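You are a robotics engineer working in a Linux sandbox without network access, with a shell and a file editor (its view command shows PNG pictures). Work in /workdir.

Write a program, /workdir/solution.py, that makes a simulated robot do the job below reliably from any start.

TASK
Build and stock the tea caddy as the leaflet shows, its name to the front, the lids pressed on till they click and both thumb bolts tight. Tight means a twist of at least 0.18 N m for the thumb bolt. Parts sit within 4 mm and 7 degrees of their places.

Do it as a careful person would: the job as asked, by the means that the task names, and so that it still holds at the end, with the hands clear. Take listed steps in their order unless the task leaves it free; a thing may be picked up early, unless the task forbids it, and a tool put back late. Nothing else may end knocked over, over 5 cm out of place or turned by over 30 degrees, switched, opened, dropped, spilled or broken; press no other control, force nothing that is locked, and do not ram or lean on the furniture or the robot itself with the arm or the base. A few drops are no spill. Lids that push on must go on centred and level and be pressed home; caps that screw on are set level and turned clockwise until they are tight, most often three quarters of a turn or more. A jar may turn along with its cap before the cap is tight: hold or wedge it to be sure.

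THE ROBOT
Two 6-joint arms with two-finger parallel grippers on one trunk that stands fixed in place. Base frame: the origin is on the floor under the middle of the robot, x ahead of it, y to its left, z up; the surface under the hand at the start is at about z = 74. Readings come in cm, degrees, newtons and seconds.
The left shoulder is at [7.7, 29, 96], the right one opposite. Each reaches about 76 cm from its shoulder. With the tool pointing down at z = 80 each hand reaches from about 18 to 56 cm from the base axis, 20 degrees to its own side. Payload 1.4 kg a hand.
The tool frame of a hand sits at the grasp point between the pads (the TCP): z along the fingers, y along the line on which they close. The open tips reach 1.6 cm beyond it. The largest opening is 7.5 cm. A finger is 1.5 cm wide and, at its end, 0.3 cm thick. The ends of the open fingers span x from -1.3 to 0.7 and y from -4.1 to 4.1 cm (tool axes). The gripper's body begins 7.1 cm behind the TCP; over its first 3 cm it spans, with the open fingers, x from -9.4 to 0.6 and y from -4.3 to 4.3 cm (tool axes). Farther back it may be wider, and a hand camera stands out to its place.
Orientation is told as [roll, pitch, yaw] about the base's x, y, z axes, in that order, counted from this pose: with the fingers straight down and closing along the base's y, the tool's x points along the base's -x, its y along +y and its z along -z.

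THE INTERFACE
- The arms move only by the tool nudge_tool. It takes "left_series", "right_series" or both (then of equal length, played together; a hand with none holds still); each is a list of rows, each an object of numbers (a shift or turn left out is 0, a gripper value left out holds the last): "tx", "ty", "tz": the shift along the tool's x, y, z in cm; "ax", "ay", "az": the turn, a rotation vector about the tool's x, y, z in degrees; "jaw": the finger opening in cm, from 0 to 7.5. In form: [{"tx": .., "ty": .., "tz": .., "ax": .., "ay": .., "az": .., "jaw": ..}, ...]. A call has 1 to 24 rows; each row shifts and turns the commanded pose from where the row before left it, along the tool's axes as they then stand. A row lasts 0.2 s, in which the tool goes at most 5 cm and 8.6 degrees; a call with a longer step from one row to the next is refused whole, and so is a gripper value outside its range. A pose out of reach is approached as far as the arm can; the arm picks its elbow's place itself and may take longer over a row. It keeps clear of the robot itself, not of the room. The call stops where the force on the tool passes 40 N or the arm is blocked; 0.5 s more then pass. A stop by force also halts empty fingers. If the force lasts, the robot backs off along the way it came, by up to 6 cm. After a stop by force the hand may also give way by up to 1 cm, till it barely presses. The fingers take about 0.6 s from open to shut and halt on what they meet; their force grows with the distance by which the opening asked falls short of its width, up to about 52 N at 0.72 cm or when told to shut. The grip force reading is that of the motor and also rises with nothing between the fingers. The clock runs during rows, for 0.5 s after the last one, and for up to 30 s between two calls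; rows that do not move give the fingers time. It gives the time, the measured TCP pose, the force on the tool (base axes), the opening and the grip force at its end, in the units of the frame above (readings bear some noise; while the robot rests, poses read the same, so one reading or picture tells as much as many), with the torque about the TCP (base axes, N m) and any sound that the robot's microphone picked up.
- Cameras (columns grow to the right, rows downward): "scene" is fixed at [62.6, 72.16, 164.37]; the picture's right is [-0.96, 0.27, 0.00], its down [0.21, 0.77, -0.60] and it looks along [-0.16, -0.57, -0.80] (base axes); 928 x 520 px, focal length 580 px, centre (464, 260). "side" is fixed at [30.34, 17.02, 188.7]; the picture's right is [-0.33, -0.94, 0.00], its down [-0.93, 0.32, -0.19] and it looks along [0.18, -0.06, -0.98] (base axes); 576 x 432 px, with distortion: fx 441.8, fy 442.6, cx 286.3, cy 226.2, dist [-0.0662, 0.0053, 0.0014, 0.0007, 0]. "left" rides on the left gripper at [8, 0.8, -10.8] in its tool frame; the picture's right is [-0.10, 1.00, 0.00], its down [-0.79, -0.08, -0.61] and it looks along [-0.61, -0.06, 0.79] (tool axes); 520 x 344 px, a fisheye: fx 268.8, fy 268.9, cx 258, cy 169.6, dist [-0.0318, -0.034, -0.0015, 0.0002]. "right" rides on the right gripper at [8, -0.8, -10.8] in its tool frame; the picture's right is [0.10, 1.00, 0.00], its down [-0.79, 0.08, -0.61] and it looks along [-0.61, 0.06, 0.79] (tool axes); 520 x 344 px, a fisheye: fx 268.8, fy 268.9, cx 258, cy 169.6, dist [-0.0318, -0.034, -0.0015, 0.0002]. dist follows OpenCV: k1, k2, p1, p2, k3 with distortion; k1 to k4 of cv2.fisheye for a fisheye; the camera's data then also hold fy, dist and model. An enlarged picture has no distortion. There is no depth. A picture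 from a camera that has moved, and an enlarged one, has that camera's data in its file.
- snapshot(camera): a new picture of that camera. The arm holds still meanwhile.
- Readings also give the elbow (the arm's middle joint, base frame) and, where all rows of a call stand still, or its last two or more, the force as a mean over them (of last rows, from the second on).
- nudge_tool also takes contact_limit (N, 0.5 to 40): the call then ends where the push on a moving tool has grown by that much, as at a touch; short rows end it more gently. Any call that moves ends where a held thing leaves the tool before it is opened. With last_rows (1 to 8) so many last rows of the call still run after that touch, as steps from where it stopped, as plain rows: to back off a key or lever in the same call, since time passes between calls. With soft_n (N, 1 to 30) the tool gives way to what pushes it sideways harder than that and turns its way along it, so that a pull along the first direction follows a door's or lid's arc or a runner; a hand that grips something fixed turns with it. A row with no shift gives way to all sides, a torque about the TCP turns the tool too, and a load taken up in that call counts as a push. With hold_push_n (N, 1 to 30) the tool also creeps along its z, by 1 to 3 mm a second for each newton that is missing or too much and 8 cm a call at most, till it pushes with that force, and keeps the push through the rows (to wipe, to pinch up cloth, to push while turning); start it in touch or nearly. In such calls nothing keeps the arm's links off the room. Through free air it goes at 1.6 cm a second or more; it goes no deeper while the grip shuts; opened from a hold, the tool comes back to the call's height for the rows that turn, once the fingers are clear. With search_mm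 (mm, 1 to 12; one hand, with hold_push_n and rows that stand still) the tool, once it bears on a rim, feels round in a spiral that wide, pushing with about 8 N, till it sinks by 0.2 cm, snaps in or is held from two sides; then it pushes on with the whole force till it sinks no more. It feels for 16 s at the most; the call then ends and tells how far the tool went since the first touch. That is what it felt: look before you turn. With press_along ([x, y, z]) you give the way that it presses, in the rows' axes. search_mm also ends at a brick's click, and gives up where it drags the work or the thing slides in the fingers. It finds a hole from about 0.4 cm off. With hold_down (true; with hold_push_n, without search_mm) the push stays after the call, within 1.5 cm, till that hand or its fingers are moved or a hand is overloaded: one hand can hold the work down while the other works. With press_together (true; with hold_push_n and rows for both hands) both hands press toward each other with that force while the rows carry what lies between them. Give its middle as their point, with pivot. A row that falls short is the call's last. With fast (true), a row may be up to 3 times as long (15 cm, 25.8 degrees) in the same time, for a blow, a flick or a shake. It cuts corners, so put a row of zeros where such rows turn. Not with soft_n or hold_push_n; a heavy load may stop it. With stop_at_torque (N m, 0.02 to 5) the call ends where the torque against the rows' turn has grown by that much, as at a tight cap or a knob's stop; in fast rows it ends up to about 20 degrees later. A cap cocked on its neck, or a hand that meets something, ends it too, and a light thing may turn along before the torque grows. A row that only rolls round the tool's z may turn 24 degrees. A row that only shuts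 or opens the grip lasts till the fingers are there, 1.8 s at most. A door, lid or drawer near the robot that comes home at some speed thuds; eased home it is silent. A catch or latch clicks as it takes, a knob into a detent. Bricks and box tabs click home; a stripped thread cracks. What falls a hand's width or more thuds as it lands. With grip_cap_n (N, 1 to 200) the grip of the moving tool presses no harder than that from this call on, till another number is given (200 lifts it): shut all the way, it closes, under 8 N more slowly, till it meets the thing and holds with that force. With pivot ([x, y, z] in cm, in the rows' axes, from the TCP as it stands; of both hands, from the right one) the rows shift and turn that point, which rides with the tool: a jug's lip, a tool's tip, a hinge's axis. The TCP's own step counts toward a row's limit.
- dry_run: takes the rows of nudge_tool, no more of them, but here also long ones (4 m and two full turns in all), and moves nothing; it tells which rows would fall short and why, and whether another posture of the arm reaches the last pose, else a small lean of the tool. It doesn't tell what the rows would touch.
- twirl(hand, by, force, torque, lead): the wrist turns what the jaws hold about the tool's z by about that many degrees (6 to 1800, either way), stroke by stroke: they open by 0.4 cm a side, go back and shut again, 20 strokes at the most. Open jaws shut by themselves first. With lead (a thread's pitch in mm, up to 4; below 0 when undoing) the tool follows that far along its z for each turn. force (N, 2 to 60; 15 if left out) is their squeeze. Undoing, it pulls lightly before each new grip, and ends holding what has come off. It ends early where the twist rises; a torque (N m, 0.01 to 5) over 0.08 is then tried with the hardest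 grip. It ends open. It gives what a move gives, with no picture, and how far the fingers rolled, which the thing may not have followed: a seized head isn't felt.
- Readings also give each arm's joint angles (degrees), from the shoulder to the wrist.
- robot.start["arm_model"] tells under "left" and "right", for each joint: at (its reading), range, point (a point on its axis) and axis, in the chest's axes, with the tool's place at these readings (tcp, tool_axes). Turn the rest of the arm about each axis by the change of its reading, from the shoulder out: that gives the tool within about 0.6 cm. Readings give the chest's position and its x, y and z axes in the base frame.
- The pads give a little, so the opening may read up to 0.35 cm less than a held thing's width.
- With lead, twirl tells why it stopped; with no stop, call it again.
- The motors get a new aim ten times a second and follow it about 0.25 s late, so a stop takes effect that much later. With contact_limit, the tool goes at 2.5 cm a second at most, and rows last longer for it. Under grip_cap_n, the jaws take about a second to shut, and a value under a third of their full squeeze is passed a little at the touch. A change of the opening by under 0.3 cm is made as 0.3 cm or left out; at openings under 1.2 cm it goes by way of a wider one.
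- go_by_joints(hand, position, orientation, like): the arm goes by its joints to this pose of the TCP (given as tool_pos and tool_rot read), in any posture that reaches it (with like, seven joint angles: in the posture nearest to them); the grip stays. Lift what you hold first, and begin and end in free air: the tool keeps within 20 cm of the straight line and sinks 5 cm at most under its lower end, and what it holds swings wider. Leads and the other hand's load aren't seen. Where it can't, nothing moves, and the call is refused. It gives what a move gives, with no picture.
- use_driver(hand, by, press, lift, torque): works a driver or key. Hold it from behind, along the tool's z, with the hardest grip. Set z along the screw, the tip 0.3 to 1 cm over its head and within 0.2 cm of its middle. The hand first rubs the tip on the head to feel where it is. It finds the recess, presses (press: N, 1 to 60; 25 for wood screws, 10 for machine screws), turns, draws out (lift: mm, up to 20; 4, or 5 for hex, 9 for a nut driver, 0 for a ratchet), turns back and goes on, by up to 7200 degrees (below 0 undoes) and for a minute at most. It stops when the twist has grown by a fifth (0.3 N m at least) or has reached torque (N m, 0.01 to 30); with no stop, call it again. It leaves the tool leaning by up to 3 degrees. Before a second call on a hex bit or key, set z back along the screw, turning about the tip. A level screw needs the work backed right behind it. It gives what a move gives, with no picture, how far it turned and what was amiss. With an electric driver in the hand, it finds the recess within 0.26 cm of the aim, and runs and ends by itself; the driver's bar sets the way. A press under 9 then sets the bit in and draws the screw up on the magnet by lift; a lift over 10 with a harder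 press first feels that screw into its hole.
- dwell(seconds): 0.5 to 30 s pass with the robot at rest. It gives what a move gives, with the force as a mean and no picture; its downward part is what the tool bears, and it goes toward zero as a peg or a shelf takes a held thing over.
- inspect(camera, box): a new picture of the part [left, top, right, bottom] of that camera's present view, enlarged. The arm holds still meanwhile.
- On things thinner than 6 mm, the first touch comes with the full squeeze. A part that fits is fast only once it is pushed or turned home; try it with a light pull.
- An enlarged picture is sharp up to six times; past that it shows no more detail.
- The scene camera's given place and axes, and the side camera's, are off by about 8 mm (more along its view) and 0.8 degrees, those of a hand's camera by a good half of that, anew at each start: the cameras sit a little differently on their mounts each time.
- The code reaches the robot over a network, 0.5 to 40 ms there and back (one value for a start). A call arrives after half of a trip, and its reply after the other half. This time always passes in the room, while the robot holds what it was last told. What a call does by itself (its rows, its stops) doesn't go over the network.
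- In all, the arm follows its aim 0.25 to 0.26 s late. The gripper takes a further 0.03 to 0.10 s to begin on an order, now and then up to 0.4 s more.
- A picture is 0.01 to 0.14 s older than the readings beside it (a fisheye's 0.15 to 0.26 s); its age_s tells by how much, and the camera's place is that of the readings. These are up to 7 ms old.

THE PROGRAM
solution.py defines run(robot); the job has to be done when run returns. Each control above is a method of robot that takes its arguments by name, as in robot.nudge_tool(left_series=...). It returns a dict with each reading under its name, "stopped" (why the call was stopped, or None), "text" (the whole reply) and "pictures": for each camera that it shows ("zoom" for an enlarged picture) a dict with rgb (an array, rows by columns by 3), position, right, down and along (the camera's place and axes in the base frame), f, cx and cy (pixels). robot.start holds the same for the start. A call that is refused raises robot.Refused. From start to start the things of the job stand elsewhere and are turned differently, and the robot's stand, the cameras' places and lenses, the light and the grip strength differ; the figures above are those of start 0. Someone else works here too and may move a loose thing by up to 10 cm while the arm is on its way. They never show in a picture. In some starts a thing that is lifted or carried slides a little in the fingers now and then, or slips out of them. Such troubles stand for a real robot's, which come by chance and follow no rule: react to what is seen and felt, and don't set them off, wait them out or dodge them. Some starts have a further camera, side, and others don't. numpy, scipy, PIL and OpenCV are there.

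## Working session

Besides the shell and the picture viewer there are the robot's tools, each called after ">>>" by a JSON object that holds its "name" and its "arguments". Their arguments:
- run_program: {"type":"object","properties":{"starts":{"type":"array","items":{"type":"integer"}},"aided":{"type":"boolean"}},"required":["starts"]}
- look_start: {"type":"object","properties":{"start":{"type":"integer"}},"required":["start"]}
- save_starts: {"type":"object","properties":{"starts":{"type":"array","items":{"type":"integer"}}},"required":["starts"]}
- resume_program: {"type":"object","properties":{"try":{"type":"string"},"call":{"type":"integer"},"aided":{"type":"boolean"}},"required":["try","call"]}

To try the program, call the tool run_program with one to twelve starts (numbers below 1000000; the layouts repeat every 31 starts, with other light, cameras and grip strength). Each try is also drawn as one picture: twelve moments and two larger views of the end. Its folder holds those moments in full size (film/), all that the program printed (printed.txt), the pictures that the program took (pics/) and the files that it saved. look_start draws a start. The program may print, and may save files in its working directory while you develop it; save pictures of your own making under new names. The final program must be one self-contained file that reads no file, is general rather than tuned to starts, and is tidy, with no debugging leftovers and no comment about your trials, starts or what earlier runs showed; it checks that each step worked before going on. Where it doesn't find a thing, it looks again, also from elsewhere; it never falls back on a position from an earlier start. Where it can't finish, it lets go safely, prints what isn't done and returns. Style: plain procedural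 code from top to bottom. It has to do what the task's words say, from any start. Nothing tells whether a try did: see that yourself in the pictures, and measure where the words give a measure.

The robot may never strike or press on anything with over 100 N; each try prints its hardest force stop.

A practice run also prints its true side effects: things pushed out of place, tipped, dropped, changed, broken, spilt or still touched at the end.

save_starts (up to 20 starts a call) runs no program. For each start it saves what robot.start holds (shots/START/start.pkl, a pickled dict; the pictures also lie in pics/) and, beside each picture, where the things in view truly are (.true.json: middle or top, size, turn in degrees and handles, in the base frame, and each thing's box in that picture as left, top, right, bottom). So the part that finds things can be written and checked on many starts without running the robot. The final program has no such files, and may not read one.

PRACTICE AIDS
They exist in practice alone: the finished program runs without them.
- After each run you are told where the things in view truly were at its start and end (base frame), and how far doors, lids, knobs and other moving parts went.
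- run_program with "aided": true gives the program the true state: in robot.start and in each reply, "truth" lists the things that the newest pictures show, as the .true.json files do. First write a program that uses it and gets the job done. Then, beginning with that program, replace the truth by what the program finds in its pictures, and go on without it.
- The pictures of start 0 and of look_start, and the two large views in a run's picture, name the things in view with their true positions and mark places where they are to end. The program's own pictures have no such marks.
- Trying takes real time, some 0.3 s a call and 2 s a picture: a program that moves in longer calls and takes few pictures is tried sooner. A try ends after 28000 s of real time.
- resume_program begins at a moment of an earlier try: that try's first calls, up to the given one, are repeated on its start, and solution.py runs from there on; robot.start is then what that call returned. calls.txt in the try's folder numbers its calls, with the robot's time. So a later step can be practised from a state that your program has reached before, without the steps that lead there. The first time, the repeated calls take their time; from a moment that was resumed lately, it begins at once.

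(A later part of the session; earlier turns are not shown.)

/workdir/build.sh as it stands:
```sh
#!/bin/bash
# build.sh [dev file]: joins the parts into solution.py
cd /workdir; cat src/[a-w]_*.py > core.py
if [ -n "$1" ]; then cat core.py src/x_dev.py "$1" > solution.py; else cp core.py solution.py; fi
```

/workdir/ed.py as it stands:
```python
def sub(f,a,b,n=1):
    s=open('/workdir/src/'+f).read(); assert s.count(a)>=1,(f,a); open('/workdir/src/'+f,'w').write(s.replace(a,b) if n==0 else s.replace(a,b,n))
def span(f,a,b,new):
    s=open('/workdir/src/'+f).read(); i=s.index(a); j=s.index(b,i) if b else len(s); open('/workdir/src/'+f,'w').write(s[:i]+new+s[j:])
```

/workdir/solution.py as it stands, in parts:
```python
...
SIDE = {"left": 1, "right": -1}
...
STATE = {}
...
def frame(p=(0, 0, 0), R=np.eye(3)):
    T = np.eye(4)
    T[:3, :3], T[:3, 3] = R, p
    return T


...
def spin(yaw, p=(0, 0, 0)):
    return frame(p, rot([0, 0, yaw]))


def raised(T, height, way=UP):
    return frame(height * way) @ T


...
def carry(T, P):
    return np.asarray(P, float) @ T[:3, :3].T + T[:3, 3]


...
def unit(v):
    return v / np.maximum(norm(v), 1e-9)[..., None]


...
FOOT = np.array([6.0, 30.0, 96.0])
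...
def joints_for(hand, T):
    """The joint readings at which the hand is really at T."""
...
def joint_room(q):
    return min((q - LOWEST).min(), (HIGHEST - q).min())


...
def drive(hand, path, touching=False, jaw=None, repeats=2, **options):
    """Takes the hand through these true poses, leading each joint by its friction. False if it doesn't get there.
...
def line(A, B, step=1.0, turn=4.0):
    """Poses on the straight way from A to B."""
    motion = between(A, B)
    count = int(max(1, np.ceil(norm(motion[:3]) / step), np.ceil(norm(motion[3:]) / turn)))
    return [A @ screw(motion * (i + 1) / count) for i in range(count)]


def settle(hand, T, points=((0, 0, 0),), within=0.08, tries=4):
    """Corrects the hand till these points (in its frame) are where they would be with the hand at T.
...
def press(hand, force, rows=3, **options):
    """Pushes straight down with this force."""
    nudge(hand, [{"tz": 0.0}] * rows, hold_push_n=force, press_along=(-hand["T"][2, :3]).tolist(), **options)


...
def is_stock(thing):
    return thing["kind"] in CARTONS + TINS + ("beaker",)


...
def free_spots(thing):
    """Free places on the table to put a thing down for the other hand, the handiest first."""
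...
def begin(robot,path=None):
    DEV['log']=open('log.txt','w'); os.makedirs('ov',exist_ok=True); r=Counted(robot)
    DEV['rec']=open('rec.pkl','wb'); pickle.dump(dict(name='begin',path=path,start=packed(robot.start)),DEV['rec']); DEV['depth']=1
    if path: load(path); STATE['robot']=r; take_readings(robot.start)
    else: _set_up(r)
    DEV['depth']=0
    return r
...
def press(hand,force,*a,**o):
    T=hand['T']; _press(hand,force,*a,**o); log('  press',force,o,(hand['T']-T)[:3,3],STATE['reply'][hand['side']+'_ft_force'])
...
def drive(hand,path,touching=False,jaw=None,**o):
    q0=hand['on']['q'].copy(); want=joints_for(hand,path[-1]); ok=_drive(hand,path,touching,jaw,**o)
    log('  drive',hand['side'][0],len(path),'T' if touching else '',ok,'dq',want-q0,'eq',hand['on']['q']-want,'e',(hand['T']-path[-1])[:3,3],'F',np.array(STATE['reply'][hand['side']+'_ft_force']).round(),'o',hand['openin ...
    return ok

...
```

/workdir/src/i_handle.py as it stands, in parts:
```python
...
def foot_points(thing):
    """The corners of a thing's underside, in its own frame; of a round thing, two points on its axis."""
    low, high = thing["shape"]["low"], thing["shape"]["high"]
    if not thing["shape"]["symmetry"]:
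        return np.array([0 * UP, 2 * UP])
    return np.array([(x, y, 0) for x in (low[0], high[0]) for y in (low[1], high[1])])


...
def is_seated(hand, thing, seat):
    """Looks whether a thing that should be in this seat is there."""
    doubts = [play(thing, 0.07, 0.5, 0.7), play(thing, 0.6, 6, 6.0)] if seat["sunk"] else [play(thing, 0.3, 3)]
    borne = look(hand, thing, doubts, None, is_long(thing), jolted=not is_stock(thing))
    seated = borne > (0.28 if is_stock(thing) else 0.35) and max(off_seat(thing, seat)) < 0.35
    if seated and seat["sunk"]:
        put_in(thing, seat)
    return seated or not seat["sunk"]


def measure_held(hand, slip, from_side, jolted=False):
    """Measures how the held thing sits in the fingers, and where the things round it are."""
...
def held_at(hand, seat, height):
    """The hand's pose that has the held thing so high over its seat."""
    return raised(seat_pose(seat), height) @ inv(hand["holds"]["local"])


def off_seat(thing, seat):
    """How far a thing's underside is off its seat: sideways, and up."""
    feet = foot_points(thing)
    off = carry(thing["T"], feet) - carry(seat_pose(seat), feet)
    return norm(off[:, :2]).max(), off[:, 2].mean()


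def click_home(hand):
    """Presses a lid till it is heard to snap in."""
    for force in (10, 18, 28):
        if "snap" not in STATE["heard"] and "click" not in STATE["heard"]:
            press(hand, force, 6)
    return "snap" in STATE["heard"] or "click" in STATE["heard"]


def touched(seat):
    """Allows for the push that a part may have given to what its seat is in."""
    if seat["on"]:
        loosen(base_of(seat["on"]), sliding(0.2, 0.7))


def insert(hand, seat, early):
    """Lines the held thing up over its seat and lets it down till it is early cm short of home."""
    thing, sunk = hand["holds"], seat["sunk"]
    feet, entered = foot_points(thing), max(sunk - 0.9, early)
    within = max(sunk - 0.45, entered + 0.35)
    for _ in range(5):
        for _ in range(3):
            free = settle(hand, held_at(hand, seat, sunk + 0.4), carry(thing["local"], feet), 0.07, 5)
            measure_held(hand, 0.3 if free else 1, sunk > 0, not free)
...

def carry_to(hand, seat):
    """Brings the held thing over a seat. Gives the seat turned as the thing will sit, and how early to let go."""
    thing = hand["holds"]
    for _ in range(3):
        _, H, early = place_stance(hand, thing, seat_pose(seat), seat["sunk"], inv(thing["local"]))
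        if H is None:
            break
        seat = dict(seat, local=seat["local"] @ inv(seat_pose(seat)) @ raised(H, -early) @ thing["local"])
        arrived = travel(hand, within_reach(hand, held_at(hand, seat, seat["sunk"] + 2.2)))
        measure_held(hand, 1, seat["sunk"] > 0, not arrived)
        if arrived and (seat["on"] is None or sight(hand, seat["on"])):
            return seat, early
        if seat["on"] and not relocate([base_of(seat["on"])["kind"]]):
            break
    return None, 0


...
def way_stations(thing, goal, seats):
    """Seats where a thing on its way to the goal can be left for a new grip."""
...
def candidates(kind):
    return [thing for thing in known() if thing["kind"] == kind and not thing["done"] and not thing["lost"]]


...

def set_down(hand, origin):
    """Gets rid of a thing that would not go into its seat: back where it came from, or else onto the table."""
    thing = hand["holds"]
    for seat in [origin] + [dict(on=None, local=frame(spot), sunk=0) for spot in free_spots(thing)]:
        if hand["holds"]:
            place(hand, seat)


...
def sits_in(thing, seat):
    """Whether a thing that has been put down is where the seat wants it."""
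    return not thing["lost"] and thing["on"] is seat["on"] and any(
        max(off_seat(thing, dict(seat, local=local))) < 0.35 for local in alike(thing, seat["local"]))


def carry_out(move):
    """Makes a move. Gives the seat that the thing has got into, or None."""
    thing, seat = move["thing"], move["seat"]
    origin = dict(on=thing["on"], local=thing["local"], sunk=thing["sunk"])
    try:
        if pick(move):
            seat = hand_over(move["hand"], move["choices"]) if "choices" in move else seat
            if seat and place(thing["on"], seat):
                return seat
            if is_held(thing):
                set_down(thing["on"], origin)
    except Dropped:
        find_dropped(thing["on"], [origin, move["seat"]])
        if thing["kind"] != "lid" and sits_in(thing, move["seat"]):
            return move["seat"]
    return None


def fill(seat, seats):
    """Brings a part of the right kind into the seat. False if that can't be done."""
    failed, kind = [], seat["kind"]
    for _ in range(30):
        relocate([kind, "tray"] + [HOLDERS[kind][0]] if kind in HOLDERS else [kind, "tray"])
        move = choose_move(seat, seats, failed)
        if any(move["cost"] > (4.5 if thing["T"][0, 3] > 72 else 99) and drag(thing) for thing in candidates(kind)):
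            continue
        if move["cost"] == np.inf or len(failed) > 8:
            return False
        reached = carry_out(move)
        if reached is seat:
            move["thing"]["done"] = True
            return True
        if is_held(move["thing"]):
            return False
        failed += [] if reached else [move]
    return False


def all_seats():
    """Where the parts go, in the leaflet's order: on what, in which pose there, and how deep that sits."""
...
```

```bash
cd /workdir; cat src/g_plan.py
```

```text
# ---------------------------------------------------------------- planning grips and routes

# For each part: its width between the fingers, how low on it the fingertips go, and the places along it to hold.
GRIPS = {"long divider": (0.5, 1.1, (0, -3, 3, -6, 6, -9, 9)), "short divider": (0.5, 1.1, (-2.6, 2.6, -3.4, 3.4)),
         "lid": (1.8, 1.3, (0,)), "post": (2.2, 7.2, (0,)), "bar": (3.4, 0.45, (0, -3, 3, -6, 6)),
         "bolt": (2.6, BOLT_LENGTH + 0.2, (0,)), **{kind: (5.1, 3.1, (0, -1.2)) for kind in CARTONS},
         **{kind: (5.1, 5.4, (0,)) for kind in TINS + ("beaker",)}, "tray": (1.1, FLOOR + 0.5, (0,))}
# Where a square grip has no room: how far aside, aslant and askew the hand may come, for the fingers to right the part.
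ODD_GRIPS = {"bar": [(0.7 * i, -slant * i, 0) for slant in (0, 6, 11) for i in (-1, 1)],
             **{kind: [(0, 0, skew) for skew in (-10, 10, -18, 18)] for kind in CARTONS}}
# For parts that have fallen over: their width, the axis along which the fingers close, how far the fingertips go past
# the places to hold, and these places, which leave the top free.
LYING_GRIPS = {"long divider": (2.8, 2, 0.12, [(x, 0, 1.4) for x in (-3.5, 3.5, -8.5, 8.5)]),
               "short divider": (2.8, 2, 0.12, [(x, 0, 1.4) for x in (-3.5, 3.5)]),
               "bar": (2.0, 2, 0.85, [(x, 0, 1) for x in (-3, 3)]), "post": (2.2, 1, 0.7, [(0, 0, 2.5), (0, 0, 4.5)]),
               "bolt": (0.5, 1, 0.6, [(0, 0, 7.5)]), "lid": (5.1, 1, 0.5, [(0, 0, 0.8)]),
               **{kind: (5.1, 1, 0.85, [(0, 0, 2.0)]) for kind in TINS + ("beaker",)}}
PAD = np.array([-0.2, 0, 0.8])
HOVER, ARM_RADIUS = 0.7, 3.3
MEETING = (42, 0, 99)
SIGHT_LINE = np.c_[np.linspace((8, 0, -10.8), (1.5, 0, 1.5), 12), np.full(12, 0.5)]


def grip_pose(tilt, along, tips):
    """The hand's pose in a part's frame."""
    G = tool((along, 0, 0), 0, tilt) @ frame(-PAD)
    return raised(G, tips - carry(G, [p for s in FINGER[:4] for p in finger_section(s, 0, 1)])[:, 2].min())


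def is_stock(thing):
    return thing["kind"] in CARTONS + TINS + ("beaker",)


def wide_opening(width):
    return min(width + 2.4, 7.5)


def loose_opening(width):
    return max(width + 0.6, 1.6)


def grip_depth(thing):
    """How far the fingertips go down past a standing thing's top."""
    return thing["shape"]["high"][2] - GRIPS[thing["kind"]][1]


@functools.lru_cache(64)
def gripper_points(opening):
    """Points on the gripper, each with the room that it needs round it."""
    points = []
    for z in np.r_[1.65:-3.2:-0.45, -3.2:-6.4:-1.0]:
        back, front, thick = [np.interp(-z, [-s[0] for s in FINGER], [s[i] for s in FINGER]) for i in (1, 2, 3)]
        room = 0.08 + 0.06 * (1.65 - z)
        for part in np.linspace(0, 1, int((front - back) / (0.4 + room)) + 2):
            points += [(back + part * (front - back), sign * (opening / 2 + y), z, room)
                       for sign in (-1, 1) for y in (0, 0.3 + part * (thick - 0.3))]
    points += [(x, y, z, 1.0) for x in np.linspace(-9.4, 0.6, 7) for y in np.linspace(-4.3, 4.3, 6) for z in (-7.1, -9)]
    points += [(x, y, z, 2.4) for x, z in ((8, -10.8), (8, -12.5), (4, -12.5)) for y in (-0.8, 0.8)]
    return np.array(points + [(-4.4, 0, -14, 4.8), (-4.4, 0, -18, 5.5)])


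def clearance(poses, points, scene):
    """The least room, up to 2.5 cm, between the points (carried through the poses) and the table or the things."""
    P, room = np.vstack([carry(T, points[:, :3]) for T in poses]), np.tile(points[:, 3], len(poses))
    least = min(2.5, (P[:, 2] - TABLE - room).min())
    for thing in scene:
        Q, model = carry(inv(thing["T"]), P), thing["shape"]
        near = np.maximum(model["low"] - Q, Q - model["high"]).max(1) - room < least
        for solid in model["solids"] if near.any() else ():
            gap = (Q[near] @ solid["normals"].T - solid["limits"]).max(1)
            if solid["radius"]:
                gap = np.maximum(gap, norm(Q[near, :2] - solid["centre"]) - solid["radius"])
            least = min(least, (gap - room[near]).min())
    return least


def strain(hand, T):
    """How awkward a pose is for the arm; infinite if it is out of reach or nearly so."""
    q = joints_for(hand, T)
    room = np.minimum(q - LOWEST, HIGHEST - q) * [1, 1, 0.45, 1, 1, 1]
    return (4 / room ** 1.5).sum() * 3 + abs(q[5]) / 300 if room.min() > 3 else np.inf


def arm_line(hand, T):
    """Points along an arm, from its shoulder to its fingertips, with the hand at T: a row for each link."""
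    points = np.r_[linkage(joints_for(hand, T))[0] * [1, SIDE[hand["side"]], 1], [T[:3, 3]]]
    return np.linspace(points[:-1], points[1:], 8, axis=1)


def stance(hand, poses, rise, opening, scene, way=UP):
    """The best of these hand poses to come down on from rise above (or from another way), with its cost."""
    options = [(strain(hand, T), T) for T in poses]
    options = [(max(cost, strain(hand, raised(T, rise, way))), T) for cost, T in options if cost < np.inf]
    points, best = gripper_points(opening), (np.inf, None)
    for cost, T in sorted(options, key=FIRST):
        if cost >= best[0]:
            break
        # The arm shuns the plate by its readings, which differ from where it really is.
        shunned = dict(PLATE, T=T @ inv(forward(joints_for(hand, T), hand["side"])))
        if (clearance([raised(T, 2, way)], SIGHT_LINE, [PLATE]) > 0
                and clearance([raised(T, step, way) for step in (0, 1, 2.5, rise)], points, scene + [shunned]) > 0):
            room = clearance([np.eye(4)], np.c_[arm_line(hand, T)[1:3].reshape(-1, 3), [ARM_RADIUS] * 16], scene)
            cost += max(0, 1.5 - room) if room > 0 else np.inf
            cost += 0.6 * max(0, 1 - clearance([raised(T, 2, way)], points, scene))
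            cost += max(0, 0.7 - clearance([T], points[points[:, 2] < -3], [PLATE, shunned]))
            best = min(best, (cost, T), key=FIRST)
    return best


def seat_pose(seat):
    return seat["on"]["T"] @ seat["local"] if seat["on"] else seat["local"]


def alike(thing, T):
    """The poses that come to the same for this thing."""
    return [T @ spin(turn) for turn in range(0, 360, thing["shape"]["symmetry"] or 15)]


def nearby(T, but):
    return [thing for thing in known(but) if np.min(norm(corners_of(thing) - T[:3, 3])) < 34]


def pick_stance(hand, thing, T, sunk, G):
    return stance(hand, [pose @ G for pose in alike(thing, T)], max(sunk, grip_depth(thing)) + 1.5,
                  wide_opening(GRIPS[thing["kind"]][0]), nearby(T, [thing]) + [dict(T=T, shape=thing["shape"])])


def place_stance(hand, thing, T, sunk, G):
    """Like stance, but it may let go of a part a little early where the fingers have no room; gives that too."""
    for early in (0, 0.6, 1.2, 1.7) if sunk > 2 and is_stock(thing) else (0,):
        cost, H = stance(hand, [raised(pose, early) @ G for pose in alike(thing, T)], sunk + HOVER + 1 - early,
                         loose_opening(GRIPS[thing["kind"]][0]), nearby(T, [thing]))
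        if H is not None:
            return cost + 0.5 * early, H, early
    return np.inf, None, 0


def like_failed(H, failed):
    """What a hand's pose costs for being like those of moves that have failed."""
    return sum(np.exp(-norm(between(H, move["H"]) / np.repeat([3, 15], 3))) for move in failed)


def new_move(cost, hand, thing, T, H, end):
    """A move: the hand is to grip the thing (then at T) at H, coming from its top, and to let go at end."""
    return dict(cost=cost, hand=hand, thing=thing, H=H, G=inv(T) @ H, end=end, way=UP,
                width=GRIPS[thing["kind"]][0], depth=grip_depth(thing))


def plan_move(thing, start, end, failed=()):
    """The cheapest way to take a thing in one go from start to end, each a (pose, depth)."""
    width, tips, places = GRIPS[thing["kind"]]
    best = dict(cost=np.inf)
    grips = sorted((abs(tilt - 10) / 35 + abs(along) / (2 if width > 5 else 9), tilt, along)
                   for tilt in range(-30, 70, 5) for along in places)
    for (cost, tilt, along), hand in itertools.product(grips, STATE["hands"].values()):
        foot = FOOT * [1, SIDE[hand["side"]], 1]
        if cost >= best["cost"] or max(norm((T[:3, 3] - foot)[:2]) for T, _ in (start, end)) > 74 + abs(along):
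            continue
        G, placing = grip_pose(tilt, along, tips), None
        for aside, slant, skew in [(0, 0, 0)] + ODD_GRIPS.get(thing["kind"], []):
            odd = frame((0, aside, tips + 0.045 * abs(slant)), rot([slant, 0, skew])) @ frame(-tips * UP)
            total = cost + abs(aside) / 4 + abs(slant) / 20 + abs(skew) / 15
            taking, H = pick_stance(hand, thing, *start, odd @ G) if total < best["cost"] else (np.inf, None)
            if total + taking < best["cost"]:
                placing = placing or place_stance(hand, thing, *end, G)
                total += taking + placing[0] + like_failed(H, failed)
                if total < best["cost"]:
                    best = new_move(total, hand, thing, start[0], H, placing[1])
    return best


def plan_hand_over(giver, thing, G, seats, failed=()):
    """How the other hand can take over a thing held at G, from its top, for the first of these seats that it can fill.

    The move also has the seat, and the pose in which the giver offers the thing.
    """
    taker, (width, tips, places) = STATE["hands"][OTHER[giver["side"]]], GRIPS[thing["kind"]]
    offers = [tool(MEETING, yaw, tilt, roll) for yaw, tilt, roll in itertools.product(
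        range(-120, 121, 20), range(-60, 76, 22), range(-75, 76, 25))]
    offers = [(strain(giver, H) + lean(H @ inv(G)) / 50, H) for H in offers]
    offers = sorted((offer for offer in offers if offer[0] < np.inf), key=FIRST)[:60:2]
    body, best = gripper_points(7.5)[gripper_points(7.5)[:, 2] < -5], dict(cost=np.inf)
    for seat in seats:
        grips = []
        for tilt, along in itertools.product(range(-20, 55, 10), places):
            grip = grip_pose(tilt, along, tips)
            cost, end, _ = place_stance(taker, thing, seat_pose(seat), seat["sunk"], grip)
            grips += [(cost + abs(tilt - 10) / 35 + abs(along) / 9, grip, end)] if cost < np.inf else []
        for (offering, offer), (placing, grip, end) in itertools.product(offers, sorted(grips, key=FIRST)[:10]):
            if offering + placing < best["cost"]:
                T = offer @ inv(G)
                scene = arm_bodies(dict(giver, T=offer, on=dict(q=joints_for(giver, offer)),
                                        shape=gripper_shape(LYING_GRIPS[thing["kind"]][0] + 1)))
                cost, H = stance(taker, [pose @ grip for pose in alike(thing, T)], grip_depth(thing) + 4,
                                 wide_opening(width), scene, T[:3, 2])
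                if H is not None:
                    cost += offering + placing + 2.5 - clearance([H], body, scene) + 3 * like_failed(H, failed)
                    move = dict(new_move(cost, taker, thing, T, H, end), way=T[:3, 2], offer=offer, seat=seat)
                    best = min(best, move, key=lambda move: move["cost"])
        if best["cost"] < np.inf:
            break
    return best


def plan_fetch(thing, seats, failed):
    """How to pick up a thing that has fallen over, so that the other hand can take it for one of these seats."""
    width, axis, past, places = LYING_GRIPS[thing["kind"]]
    across, scene, options = thing["T"][:3, axis], nearby(thing["T"], [thing]), []
    along = unit(np.cross(across, UP))
    for hand, place, flip in itertools.product(STATE["hands"].values(), places, (0, 180)):
        T, stances = frame(carry(thing["T"], place), np.c_[along, across, np.cross(along, across)]), []
        for skew, roll, tilt in itertools.product((0, -15, 15), (0, -20, 20) if is_stock(thing) else (0,),
                                                  range(-20, 60, 10)):
            H = T @ spin(flip + skew) @ frame(R=rot([roll, 0, 0])) @ grip_pose(tilt, 0, -past)
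            cost = abs(tilt - 10) / 35 + abs(skew) / 10 + abs(roll) / 25 + like_failed(H, failed)
            stances.append((cost + stance(hand, [H], 5, wide_opening(width), scene)[0], hand, H))
        options += [option for option in [min(stances, key=FIRST)] if option[0] < np.inf]
    best = dict(cost=np.inf)
    for cost, hand, H in sorted(options, key=FIRST)[:4]:
        onward = plan_hand_over(hand, thing, inv(thing["T"]) @ H, seats)
        if onward["cost"] < np.inf:
            cost += onward["cost"] / 2 + (onward["seat"] is not seats[0])
            move = dict(new_move(cost, hand, thing, thing["T"], H, onward["offer"]), seat=onward["seat"], choices=seats,
                        width=width, depth=corners_of(thing)[:, 2].max() - H[2, 3] + 1.5)
            best = min(best, move, key=lambda move: move["cost"])
    return best


def free_spots(thing):
    """Free places on the table to put a thing down for the other hand, the handiest first."""
    others = known([thing])
    spots = np.array([(x, y, TABLE) for x in np.arange(STATE["front"] + 3.5, things_of("tray")[0]["T"][0, 3] + 6, 2)
                      for y in np.arange(-36, 37, 2)])
    room = np.full(len(spots), 9.0)
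    for other in others:
        Q, model = carry(inv(other["T"]), spots), other["shape"]
        room = np.minimum(room, norm((Q - np.clip(Q, model["low"], model["high"]))[:, :2]))
    far = np.maximum(*[norm((spots - FOOT * [1, sign, 1])[:, :2]) for sign in (-1, 1)])
    merit = room - 0.8 * np.maximum(far - 46, 0) - np.maximum(28 - spots[:, 0], 0)
    merit[room < thing["shape"]["high"][0] + 2.2] = -np.inf
    chosen = []
    while len(chosen) < 6 and merit.max() > -np.inf:
        chosen.append(spots[merit.argmax()])
        merit[norm(spots - chosen[-1]) < 5] = -np.inf
    return chosen


def within_reach(hand, T, most_x=np.inf):
    """The pose drawn in toward the arm's foot as far as it has to be."""
    inward = unit((FOOT * [1, SIDE[hand["side"]], 1] - T[:3, 3]) * [1, 1, 0])
    for pull in range(30):
        drawn = frame(pull * inward) @ T
        if drawn[0, 3] < most_x and joint_room(joints_for(hand, drawn)) > 2:
            return drawn
    return T


def route(hand, goal):
    """The lowest way to the goal that is clear: up, round in front of the leaflet, and down."""
    held, start = hand["holds"], hand["T"]
    points = gripper_points(hand["opening"])
    if held:
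        load = surface(held["shape"], 0.3)
        points = np.r_[points, np.c_[carry(held["local"], load[:, :3]), load[:, 3]]]
    scene = known(with_riders(held) if held else ()) + [STATE["hands"][OTHER[hand["side"]]], PLATE]
    tray = things_of("tray")[0]
    most_x = tray["T"][0, 3] + 9 if tray["known"] else np.inf
    best = (-np.inf, None)
    for way, height in itertools.product((swing, by_joints), np.arange(min(start[2, 3], goal[2, 3]), 114, 2)):
        if best[0] > (1.3 if way is swing else 0.5):
            break
        above = [raised(T, max(0, height - T[2, 3])) for T in (start, goal)]
        ends = [within_reach(hand, T) for T in above]
        inner = [within_reach(hand, T, most_x) for T in ends]
        across = (line(ends[0], inner[0], 3) + [within_reach(hand, T, most_x) for T in way(hand, *inner)]
                  + line(inner[1], ends[1], 3))
        up, down = line(start, ends[0], 2) + ends[:1], ends[1:] + line(ends[1], goal, 2)
        if min(joint_room(joints_for(hand, T)) for T in across) > 0:
            room = min(clearance(ends[:1] + across, points, scene), clearance(up + down, points, scene) + 1.6)
            best = max(best, (room, up + across + down), key=FIRST)
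    return best[1]
```

```bash
cd /workdir; cat > tmp/p.py <<'EOF'
from ed import *
f='i_handle.py'
span(f,'def click_home(hand):','def touched(seat):','''def has_clicked(thing):
    """Whether the thing is a lid that has been heard to snap in since it was picked up."""
    return thing["kind"] == "lid" and any(sound in STATE["heard"] for sound in ("snap", "click"))


def click_home(hand):
    """Presses a lid till it is heard to snap in, and takes the push off again."""
    for force in (14, 24, 30, 30):
        if not has_clicked(hand["holds"]):
            press(hand, force, 6)
    press(hand, 1, 16)
    return has_clicked(hand["holds"])


''')
span(f,'def insert(hand, seat, early):','def carry_to(','''def wriggle(hand, seat):
    """Poses that let a divider down on a small helix, so that its ends find their slots under a light touch.

    Where it bears on a rim, the hand tends to skid away from the arm's foot; the poses lean against that.
    """
    inward, poses = unit((FOOT * [1, SIDE[hand["side"]], 1] - hand["T"][:3, 3]) * [1, 1, 0]), []
    for part in np.linspace(0, 1, 47)[1:]:
        angle, fade = 8 * np.pi * part, min(1, 8 * (1 - part))
        size, depth = min(3 * part, fade), np.interp(part, [0, 0.1, 0.85, 1], [-0.2, 0.15, 0.55, 0.9])
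        aside = spin(0.6 * size * np.sin(1.5 * angle), 0.25 * size * np.array([np.cos(angle), np.sin(angle), 0]))
        pose = held_at(hand, dict(seat, local=seat["local"] @ aside), seat["sunk"] - depth)
        poses.append(raised(pose, 0.5 * fade * np.clip(depth, 0, 0.5), inward))
    return poses


def line_up(hand, seat):
    """Brings the held thing just over its seat's rim. False if it stays off to a side."""
    thing, sunk = hand["holds"], seat["sunk"]
    for _ in range(3):
        free = settle(hand, held_at(hand, seat, sunk + 0.4), carry(thing["local"], foot_points(thing)), 0.07, 5)
        measure_held(hand, 0.3 if free else 1, sunk > 0, not free)
        if off_seat(thing, seat)[0] < (0.12 if sunk else 0.4):
            break
    return off_seat(thing, seat)[0] < 0.4


def insert(hand, seat, early):
    """Lets the held thing down into its seat till it is early cm short of home. False if it won't go in."""
    thing, sunk = hand["holds"], seat["sunk"]
    entered, slotted = max(sunk - 0.9, early), "divider" in thing["kind"] and sunk > 2
    within = max(sunk - 0.45, entered + 0.35)
    for attempt in range(6):
        if line_up(hand, seat):
            straight = line(held_at(hand, seat, sunk + 0.4), held_at(hand, seat, entered), 0.35)
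            drive(hand, wriggle(hand, seat) if slotted else straight, True)
            # The robot's own search pushes hard enough to swivel a divider in the fingers, so there it comes last.
            if off_seat(thing, seat)[1] > within and (attempt > 3 or not slotted):
                press(hand, 8, search_mm=4)
                touched(seat)
                measure_held(hand, 1, True, True)
            aside, height = off_seat(thing, seat)
            if has_clicked(thing) or aside < 0.5 and -0.5 < height < within:
                home = held_at(hand, seat, early or -0.4)
                drive(hand, line(held_at(hand, seat, max(height, early)), home, 0.5), True)
                touched(seat)
                if click_home(hand) if thing["kind"] == "lid" and sunk else off_seat(thing, seat)[1] < early + 0.35:
                    return True
        drive(hand, line(hand["T"], raised(hand["T"], max(sunk + 1.2 - off_seat(thing, seat)[1], 0.5))))
        touched(seat)
        measure_held(hand, 1, True, True)
        if joint_room(joints_for(hand, held_at(hand, seat, sunk + 0.4))) < 2.5:
            break
    return False


''')
sub(f,'''    seated = borne > (0.28 if is_stock(thing) else 0.35) and max(off_seat(thing, seat)) < 0.35
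''','''    seated = has_clicked(thing) or borne > (0.28 if is_stock(thing) else 0.35) and max(off_seat(thing, seat)) < 0.35
''')
sub(f,'''def set_down(hand, origin):
    """Gets rid of a thing that would not go into its seat: back where it came from, or else onto the table."""
    thing = hand["holds"]
    for seat in [origin] + [dict(on=None, local=frame(spot), sunk=0) for spot in free_spots(thing)]:
''','''def set_down(hand, origin):
    """Gets rid of a thing that would not go into its seat: back where it came from, or else somewhere safe."""
    thing = hand["holds"]
    on_table = [dict(on=None, local=frame(spot), sunk=0) for spot in free_spots(thing)]
    for seat in [origin] + way_stations(thing, None, []) + on_table:
''')
sub(f,'''    origin = dict(on=thing["on"], local=thing["local"], sunk=thing["sunk"])
    try:''','''    origin, STATE["heard"] = dict(on=thing["on"], local=thing["local"], sunk=thing["sunk"]), ""
    try:''')
sub(f,'''        if thing["kind"] != "lid" and sits_in(thing, move["seat"]):''','''        if has_clicked(thing) or thing["kind"] != "lid" and sits_in(thing, move["seat"]):''')
sub(f,'''    failed, kind = [], seat["kind"]
    for _ in range(30):''','''    failed, kind = [], seat["kind"]
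    for thing in candidates(kind):
        if sits_in(thing, seat):
            thing["done"] = True
            return True
    for _ in range(30):''')
EOF
PYTHONPATH=. python3 tmp/p.py
cat > e9.py <<'EOF'
def run(robot):
    begin(robot,'/workdir/runs/031_start3/state_12.pkl'); seats=all_seats()
    for k in (13,14): print(k,seats[k]['kind'],fill(seats[k],seats),flush=True)
EOF
grep -n "MARK" runs/031_start3/log.txt | tr '\n' ' '; ./build.sh e9.py; python3 -c "
import solution as s; print([k for k in dir(s) if k=='wriggle'])"
```

```text
8:17/43 MARK survey real 89 42:59/114 MARK name real 208 69:100/167 MARK 0 real 344 108:150/225 MARK 1 real 500 133:182/265 MARK 2 real 589 184:253/354 MARK 3 real 770 218:294/409 MARK 4 real 854 251:336/460 MARK 5 real 986 277:365/505 MARK 6 real 1085 307:402/553 MARK 7 real 1198 336:436/598 MARK 8 real 1285 361:462/633 MARK 9 real 1344 387:493/673 MARK 10 real 1397 418:533/730 MARK 11 real 1495 449:570/780 MARK 12 real 1612 726:934/1217 MARK 13 real 2891 ['wriggle']
```

```bash
cd /workdir; ./build.sh e2.py; cat e2.py | wc -c
```

```text
1
```

>>> {"name": "run_program", "arguments": {"starts": [0,3,10,11], "aided": true}}

```text
start 0: the program ran to its end; ended at 2001 s after 1210 calls; force stops 0; side effects: none; picture: runs/034_start0/film.png
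truly, at the start (base frame, cm): tea caddy middle [53.0, 10.3, 76.0], turned -88.0 degrees; long divider middle [39.8, 8.0, 75.8], turned -91.0 degrees; short divider middle [56.8, -12.3, 75.8], turned -90.0 degrees; short divider middle [56.8, -16.5, 75.8], turned -90.0 degrees; short divider middle [56.8, -20.7, 75.8], turned -90.0 degrees; sugar carton middle [69.9, -26.2, 76.3], turned -150.0 degrees; coffee carton middle [34.9, -21.5, 76.3], turned 115.0 degrees; creamer carton middle [80.9, -28.8, 76.3], turned -55.0 degrees; cocoa carton middle [40.7, -10.6, 76.3], turned -3.0 degrees; black tea tin middle [56.4, 34.1, 77.7], turned 81.0 degrees; green tea tin middle [69.1, 21.6, 77.7], turned 34.0 degrees; camomile tin middle [33.9, 49.9, 77.7], turned -32.0 degrees; spoon beaker middle [52.2, 46.7, 77.7], turned 128.0 degrees; handle post middle [44.8, -28.6, 79.2], turned -107.0 degrees; handle post middle [43.2, -34.0, 79.2], turned -107.0 degrees; handle bar middle [32.0, 2.3, 75.0], turned -95.0 degrees
truly, at the end (base frame, cm): tea caddy middle [51.8, 10.6, 76.0], turned -93.0 degrees; long divider middle [51.8, 10.6, 76.6], turned -93.0 degrees; short divider middle [51.5, 4.9, 76.6], turned -93.0 degrees; short divider middle [51.8, 10.7, 76.6], turned -93.0 degrees; short divider middle [52.1, 16.4, 76.6], turned -93.0 degrees; sugar carton middle [49.4, 19.5, 77.5], turned -93.0 degrees; coffee carton middle [49.0, 13.6, 77.5], turned 87.0 degrees; creamer carton middle [48.7, 8.0, 77.5], turned -92.0 degrees; cocoa carton middle [48.5, 2.2, 77.5], turned -2.0 degrees; black tea tin middle [55.1, 19.1, 78.9], turned 65.0 degrees; green tea tin middle [54.9, 13.4, 78.9], turned -11.0 degrees; camomile tin middle [54.6, 7.4, 78.9], turned -127.0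 degrees; spoon beaker middle [54.3, 1.7, 78.9], turned 50.0 degrees; handle post middle [52.5, 24.8, 81.6], turned -3.0 degrees; handle post middle [51.1, -3.6, 81.6], turned -93.0 degrees; handle bar middle [51.8, 10.6, 86.8], turned -93.0 degrees
Bolt tight: 0.39 N m.
Bolt tight: 0.29 N m.
The tea caddy is built and stocked.

start 3: the program ran to its end; ended at 1481 s after 998 calls; force stops 0; side effects: none; picture: runs/034_start3/film.png
truly, at the start (base frame, cm): tea caddy middle [49.5, -0.4, 76.0], turned 84.0 degrees; long divider middle [36.0, 0.3, 75.8], turned -89.0 degrees; short divider middle [53.6, -21.6, 75.8], turned -85.0 degrees; short divider middle [53.9, -25.8, 75.8], turned -85.0 degrees; short divider middle [54.3, -30.0, 75.8], turned -85.0 degrees; sugar carton middle [28.1, -25.5, 76.3], turned -110.0 degrees; coffee carton middle [41.6, -28.7, 76.3], turned 94.0 degrees; creamer carton middle [52.9, -52.2, 76.3], turned -55.0 degrees; cocoa carton middle [33.5, -46.6, 76.3], turned -161.0 degrees; black tea tin middle [47.7, 23.6, 77.7], turned 14.0 degrees; green tea tin middle [61.9, 37.6, 77.7], turned -10.0 degrees; camomile tin middle [46.0, 37.9, 77.7], turned -90.0 degrees; spoon beaker middle [28.5, 36.3, 77.7], turned -89.0 degrees; handle post middle [52.1, -36.8, 79.2], turned -98.0 degrees; handle post middle [51.3, -42.3, 79.2], turned -98.0 degrees; handle bar middle [26.4, -2.5, 75.0], turned -89.0 degrees
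truly, at the end (base frame, cm): tea caddy middle [50.7, 0.0, 76.0], turned -96.0 degrees; long divider middle [50.6, 0.0, 76.6], turned -96.0 degrees; short divider middle [51.3, 5.8, 76.6], turned -96.0 degrees; short divider middle [50.6, -0.1, 76.6], turned -96.0 degrees; short divider middle [50.1, -5.8, 76.6], turned -96.0 degrees; sugar carton middle [48.8, 9.0, 77.5], turned -6.0 degrees; coffee carton middle [48.1, 3.2, 77.5], turned 174.0 degrees; creamer carton middle [47.5, -2.6, 77.5], turned 84.0 degrees; cocoa carton middle [46.8, -8.3, 77.5], turned -7.0 degrees; black tea tin middle [54.6, 8.2, 78.9], turned 4.0 degrees; green tea tin middle [54.0, 2.6, 78.9], turned -87.0 degrees; camomile tin middle [53.3, -3.4, 78.9], turned -173.0 degrees; spoon beaker middle [52.6, -9.1, 78.9], turned -127.0 degrees; handle post middle [52.1, -36.8, 79.2], turned -98.0 degrees; handle post middle [51.3, -42.3, 79.2], turned -98.0 degrees; handle bar middle [26.4, -2.5, 75.0], turned -89.0 degrees
Not done: lid in place, lid in place, post in place, post in place, bar in place, bolt in place, bolt in place, bolt tight, bolt tight.

start 10: the program ran to its end; ended at 1708 s after 1117 calls; force stops 1, the hardest at 40 N; side effects: none; picture: runs/034_start10/film.png
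truly, at the start (base frame, cm): tea caddy middle [51.6, 18.3, 76.0], turned -92.0 degrees; long divider middle [39.5, 21.4, 75.8], turned -96.0 degrees; short divider middle [59.1, -3.7, 75.8], turned -93.0 degrees; short divider middle [58.8, -7.9, 75.8], turned -93.0 degrees; short divider middle [58.6, -12.1, 75.8], turned -93.0 degrees; sugar carton middle [30.0, -7.4, 76.3], turned 11.0 degrees; coffee carton middle [44.8, -8.4, 76.3], turned -6.0 degrees; creamer carton middle [47.0, -20.3, 76.3], turned 27.0 degrees; cocoa carton middle [38.2, -18.2, 76.3], turned -48.0 degrees; black tea tin middle [69.3, 44.4, 77.7], turned 67.0 degrees; green tea tin middle [50.1, 61.7, 77.7], turned 133.0 degrees; camomile tin middle [56.7, 40.2, 77.7], turned -154.0 degrees; spoon beaker middle [37.6, 59.5, 77.7], turned 58.0 degrees; handle post middle [59.3, -20.8, 79.2], turned -122.0 degrees; handle post middle [56.4, -25.5, 79.2], turned -122.0 degrees; handle bar middle [33.2, 21.4, 75.0], turned -90.0 degrees
truly, at the end (base frame, cm): tea caddy middle [50.9, 18.5, 76.0], turned -95.0 degrees; long divider middle [50.8, 18.5, 76.6], turned -95.0 degrees; short divider middle [51.4, 24.3, 76.6], turned -95.0 degrees; short divider middle [50.4, 12.7, 76.6], turned -95.0 degrees; short divider middle [50.8, 18.5, 76.6], turned -95.0 degrees; sugar carton middle [48.8, 27.4, 77.5], turned 85.0 degrees; coffee carton middle [48.2, 21.8, 77.5], turned -95.0 degrees; creamer carton middle [47.8, 15.8, 77.5], turned -5.0 degrees; cocoa carton middle [47.2, 10.1, 77.5], turned -95.0 degrees; black tea tin middle [54.6, 26.9, 78.9], turned 74.0 degrees; green tea tin middle [54.1, 21.0, 78.9], turned 52.0 degrees; camomile tin middle [53.6, 15.3, 78.9], turned 128.0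 degrees; spoon beaker middle [53.1, 9.5, 78.9], turned -52.0 degrees; handle post middle [49.6, 4.4, 81.6], turned -95.0 degrees; handle post middle [52.1, 32.7, 81.6], turned -5.0 degrees; handle bar middle [50.8, 18.5, 86.8], turned -95.0 degrees
Bolt tight: 0.45 N m.
Bolt tight: 0.36 N m.
The tea caddy is built and stocked.

start 11: the program ran to its end; ended at 1451 s after 923 calls; force stops 0; side effects: none; picture: runs/034_start11/film.png
truly, at the start (base frame, cm): tea caddy middle [47.6, 3.3, 76.0], turned -93.0 degrees; long divider middle [35.1, 2.9, 75.8], turned -97.0 degrees; short divider middle [53.5, -17.5, 75.8], turned -88.0 degrees; short divider middle [53.7, -21.7, 75.8], turned -88.0 degrees; short divider middle [53.8, -25.9, 75.8], turned -88.0 degrees; sugar carton middle [39.9, -18.6, 76.3], turned -107.0 degrees; coffee carton middle [41.0, -32.3, 76.3], turned -41.0 degrees; creamer carton middle [50.3, -47.7, 76.3], turned -174.0 degrees; cocoa carton middle [25.3, -23.9, 76.3], turned -75.0 degrees; black tea tin middle [63.4, 22.6, 77.7], turned 8.0 degrees; green tea tin middle [47.0, 27.0, 77.7], turned -24.0 degrees; camomile tin middle [59.9, 7.4, 77.7], turned 0.0 degrees; spoon beaker middle [45.5, 45.1, 77.7], turned 96.0 degrees; handle post middle [53.5, -32.1, 79.2], turned -88.0 degrees; handle post middle [53.7, -37.7, 79.2], turned -88.0 degrees; handle bar middle [26.5, -0.7, 75.0], turned -91.0 degrees
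truly, at the end (base frame, cm): tea caddy middle [47.6, 3.3, 76.0], turned -93.0 degrees; long divider middle [47.6, 3.3, 76.6], turned -93.0 degrees; short divider middle [47.3, -2.5, 76.6], turned -93.0 degrees; short divider middle [47.6, 3.3, 76.6], turned -93.0 degrees; short divider middle [48.0, 9.1, 76.6], turned -93.0 degrees; sugar carton middle [45.3, 12.2, 77.5], turned -93.0 degrees; coffee carton middle [45.0, 6.2, 77.5], turned 87.0 degrees; creamer carton middle [44.5, 0.5, 77.5], turned -93.0 degrees; cocoa carton middle [44.3, -5.3, 77.5], turned -93.0 degrees; black tea tin middle [51.1, 11.7, 78.9], turned -11.0 degrees; green tea tin middle [50.8, 5.9, 78.9], turned -86.0 degrees; camomile tin middle [50.5, 0.1, 78.9], turned -35.0 degrees; spoon beaker middle [50.1, -5.6, 78.9], turned 15.0 degrees; handle post middle [48.4, 17.5, 81.6], turned -3.0 degrees; handle post middle [46.9, -10.9, 81.6], turned -93.0 degrees; handle bar middle [47.6, 3.3, 86.8], turned -93.0 degrees
Bolt tight: 0.43 N m.
Bolt tight: 0.43 N m.
The tea caddy is built and stocked.
```

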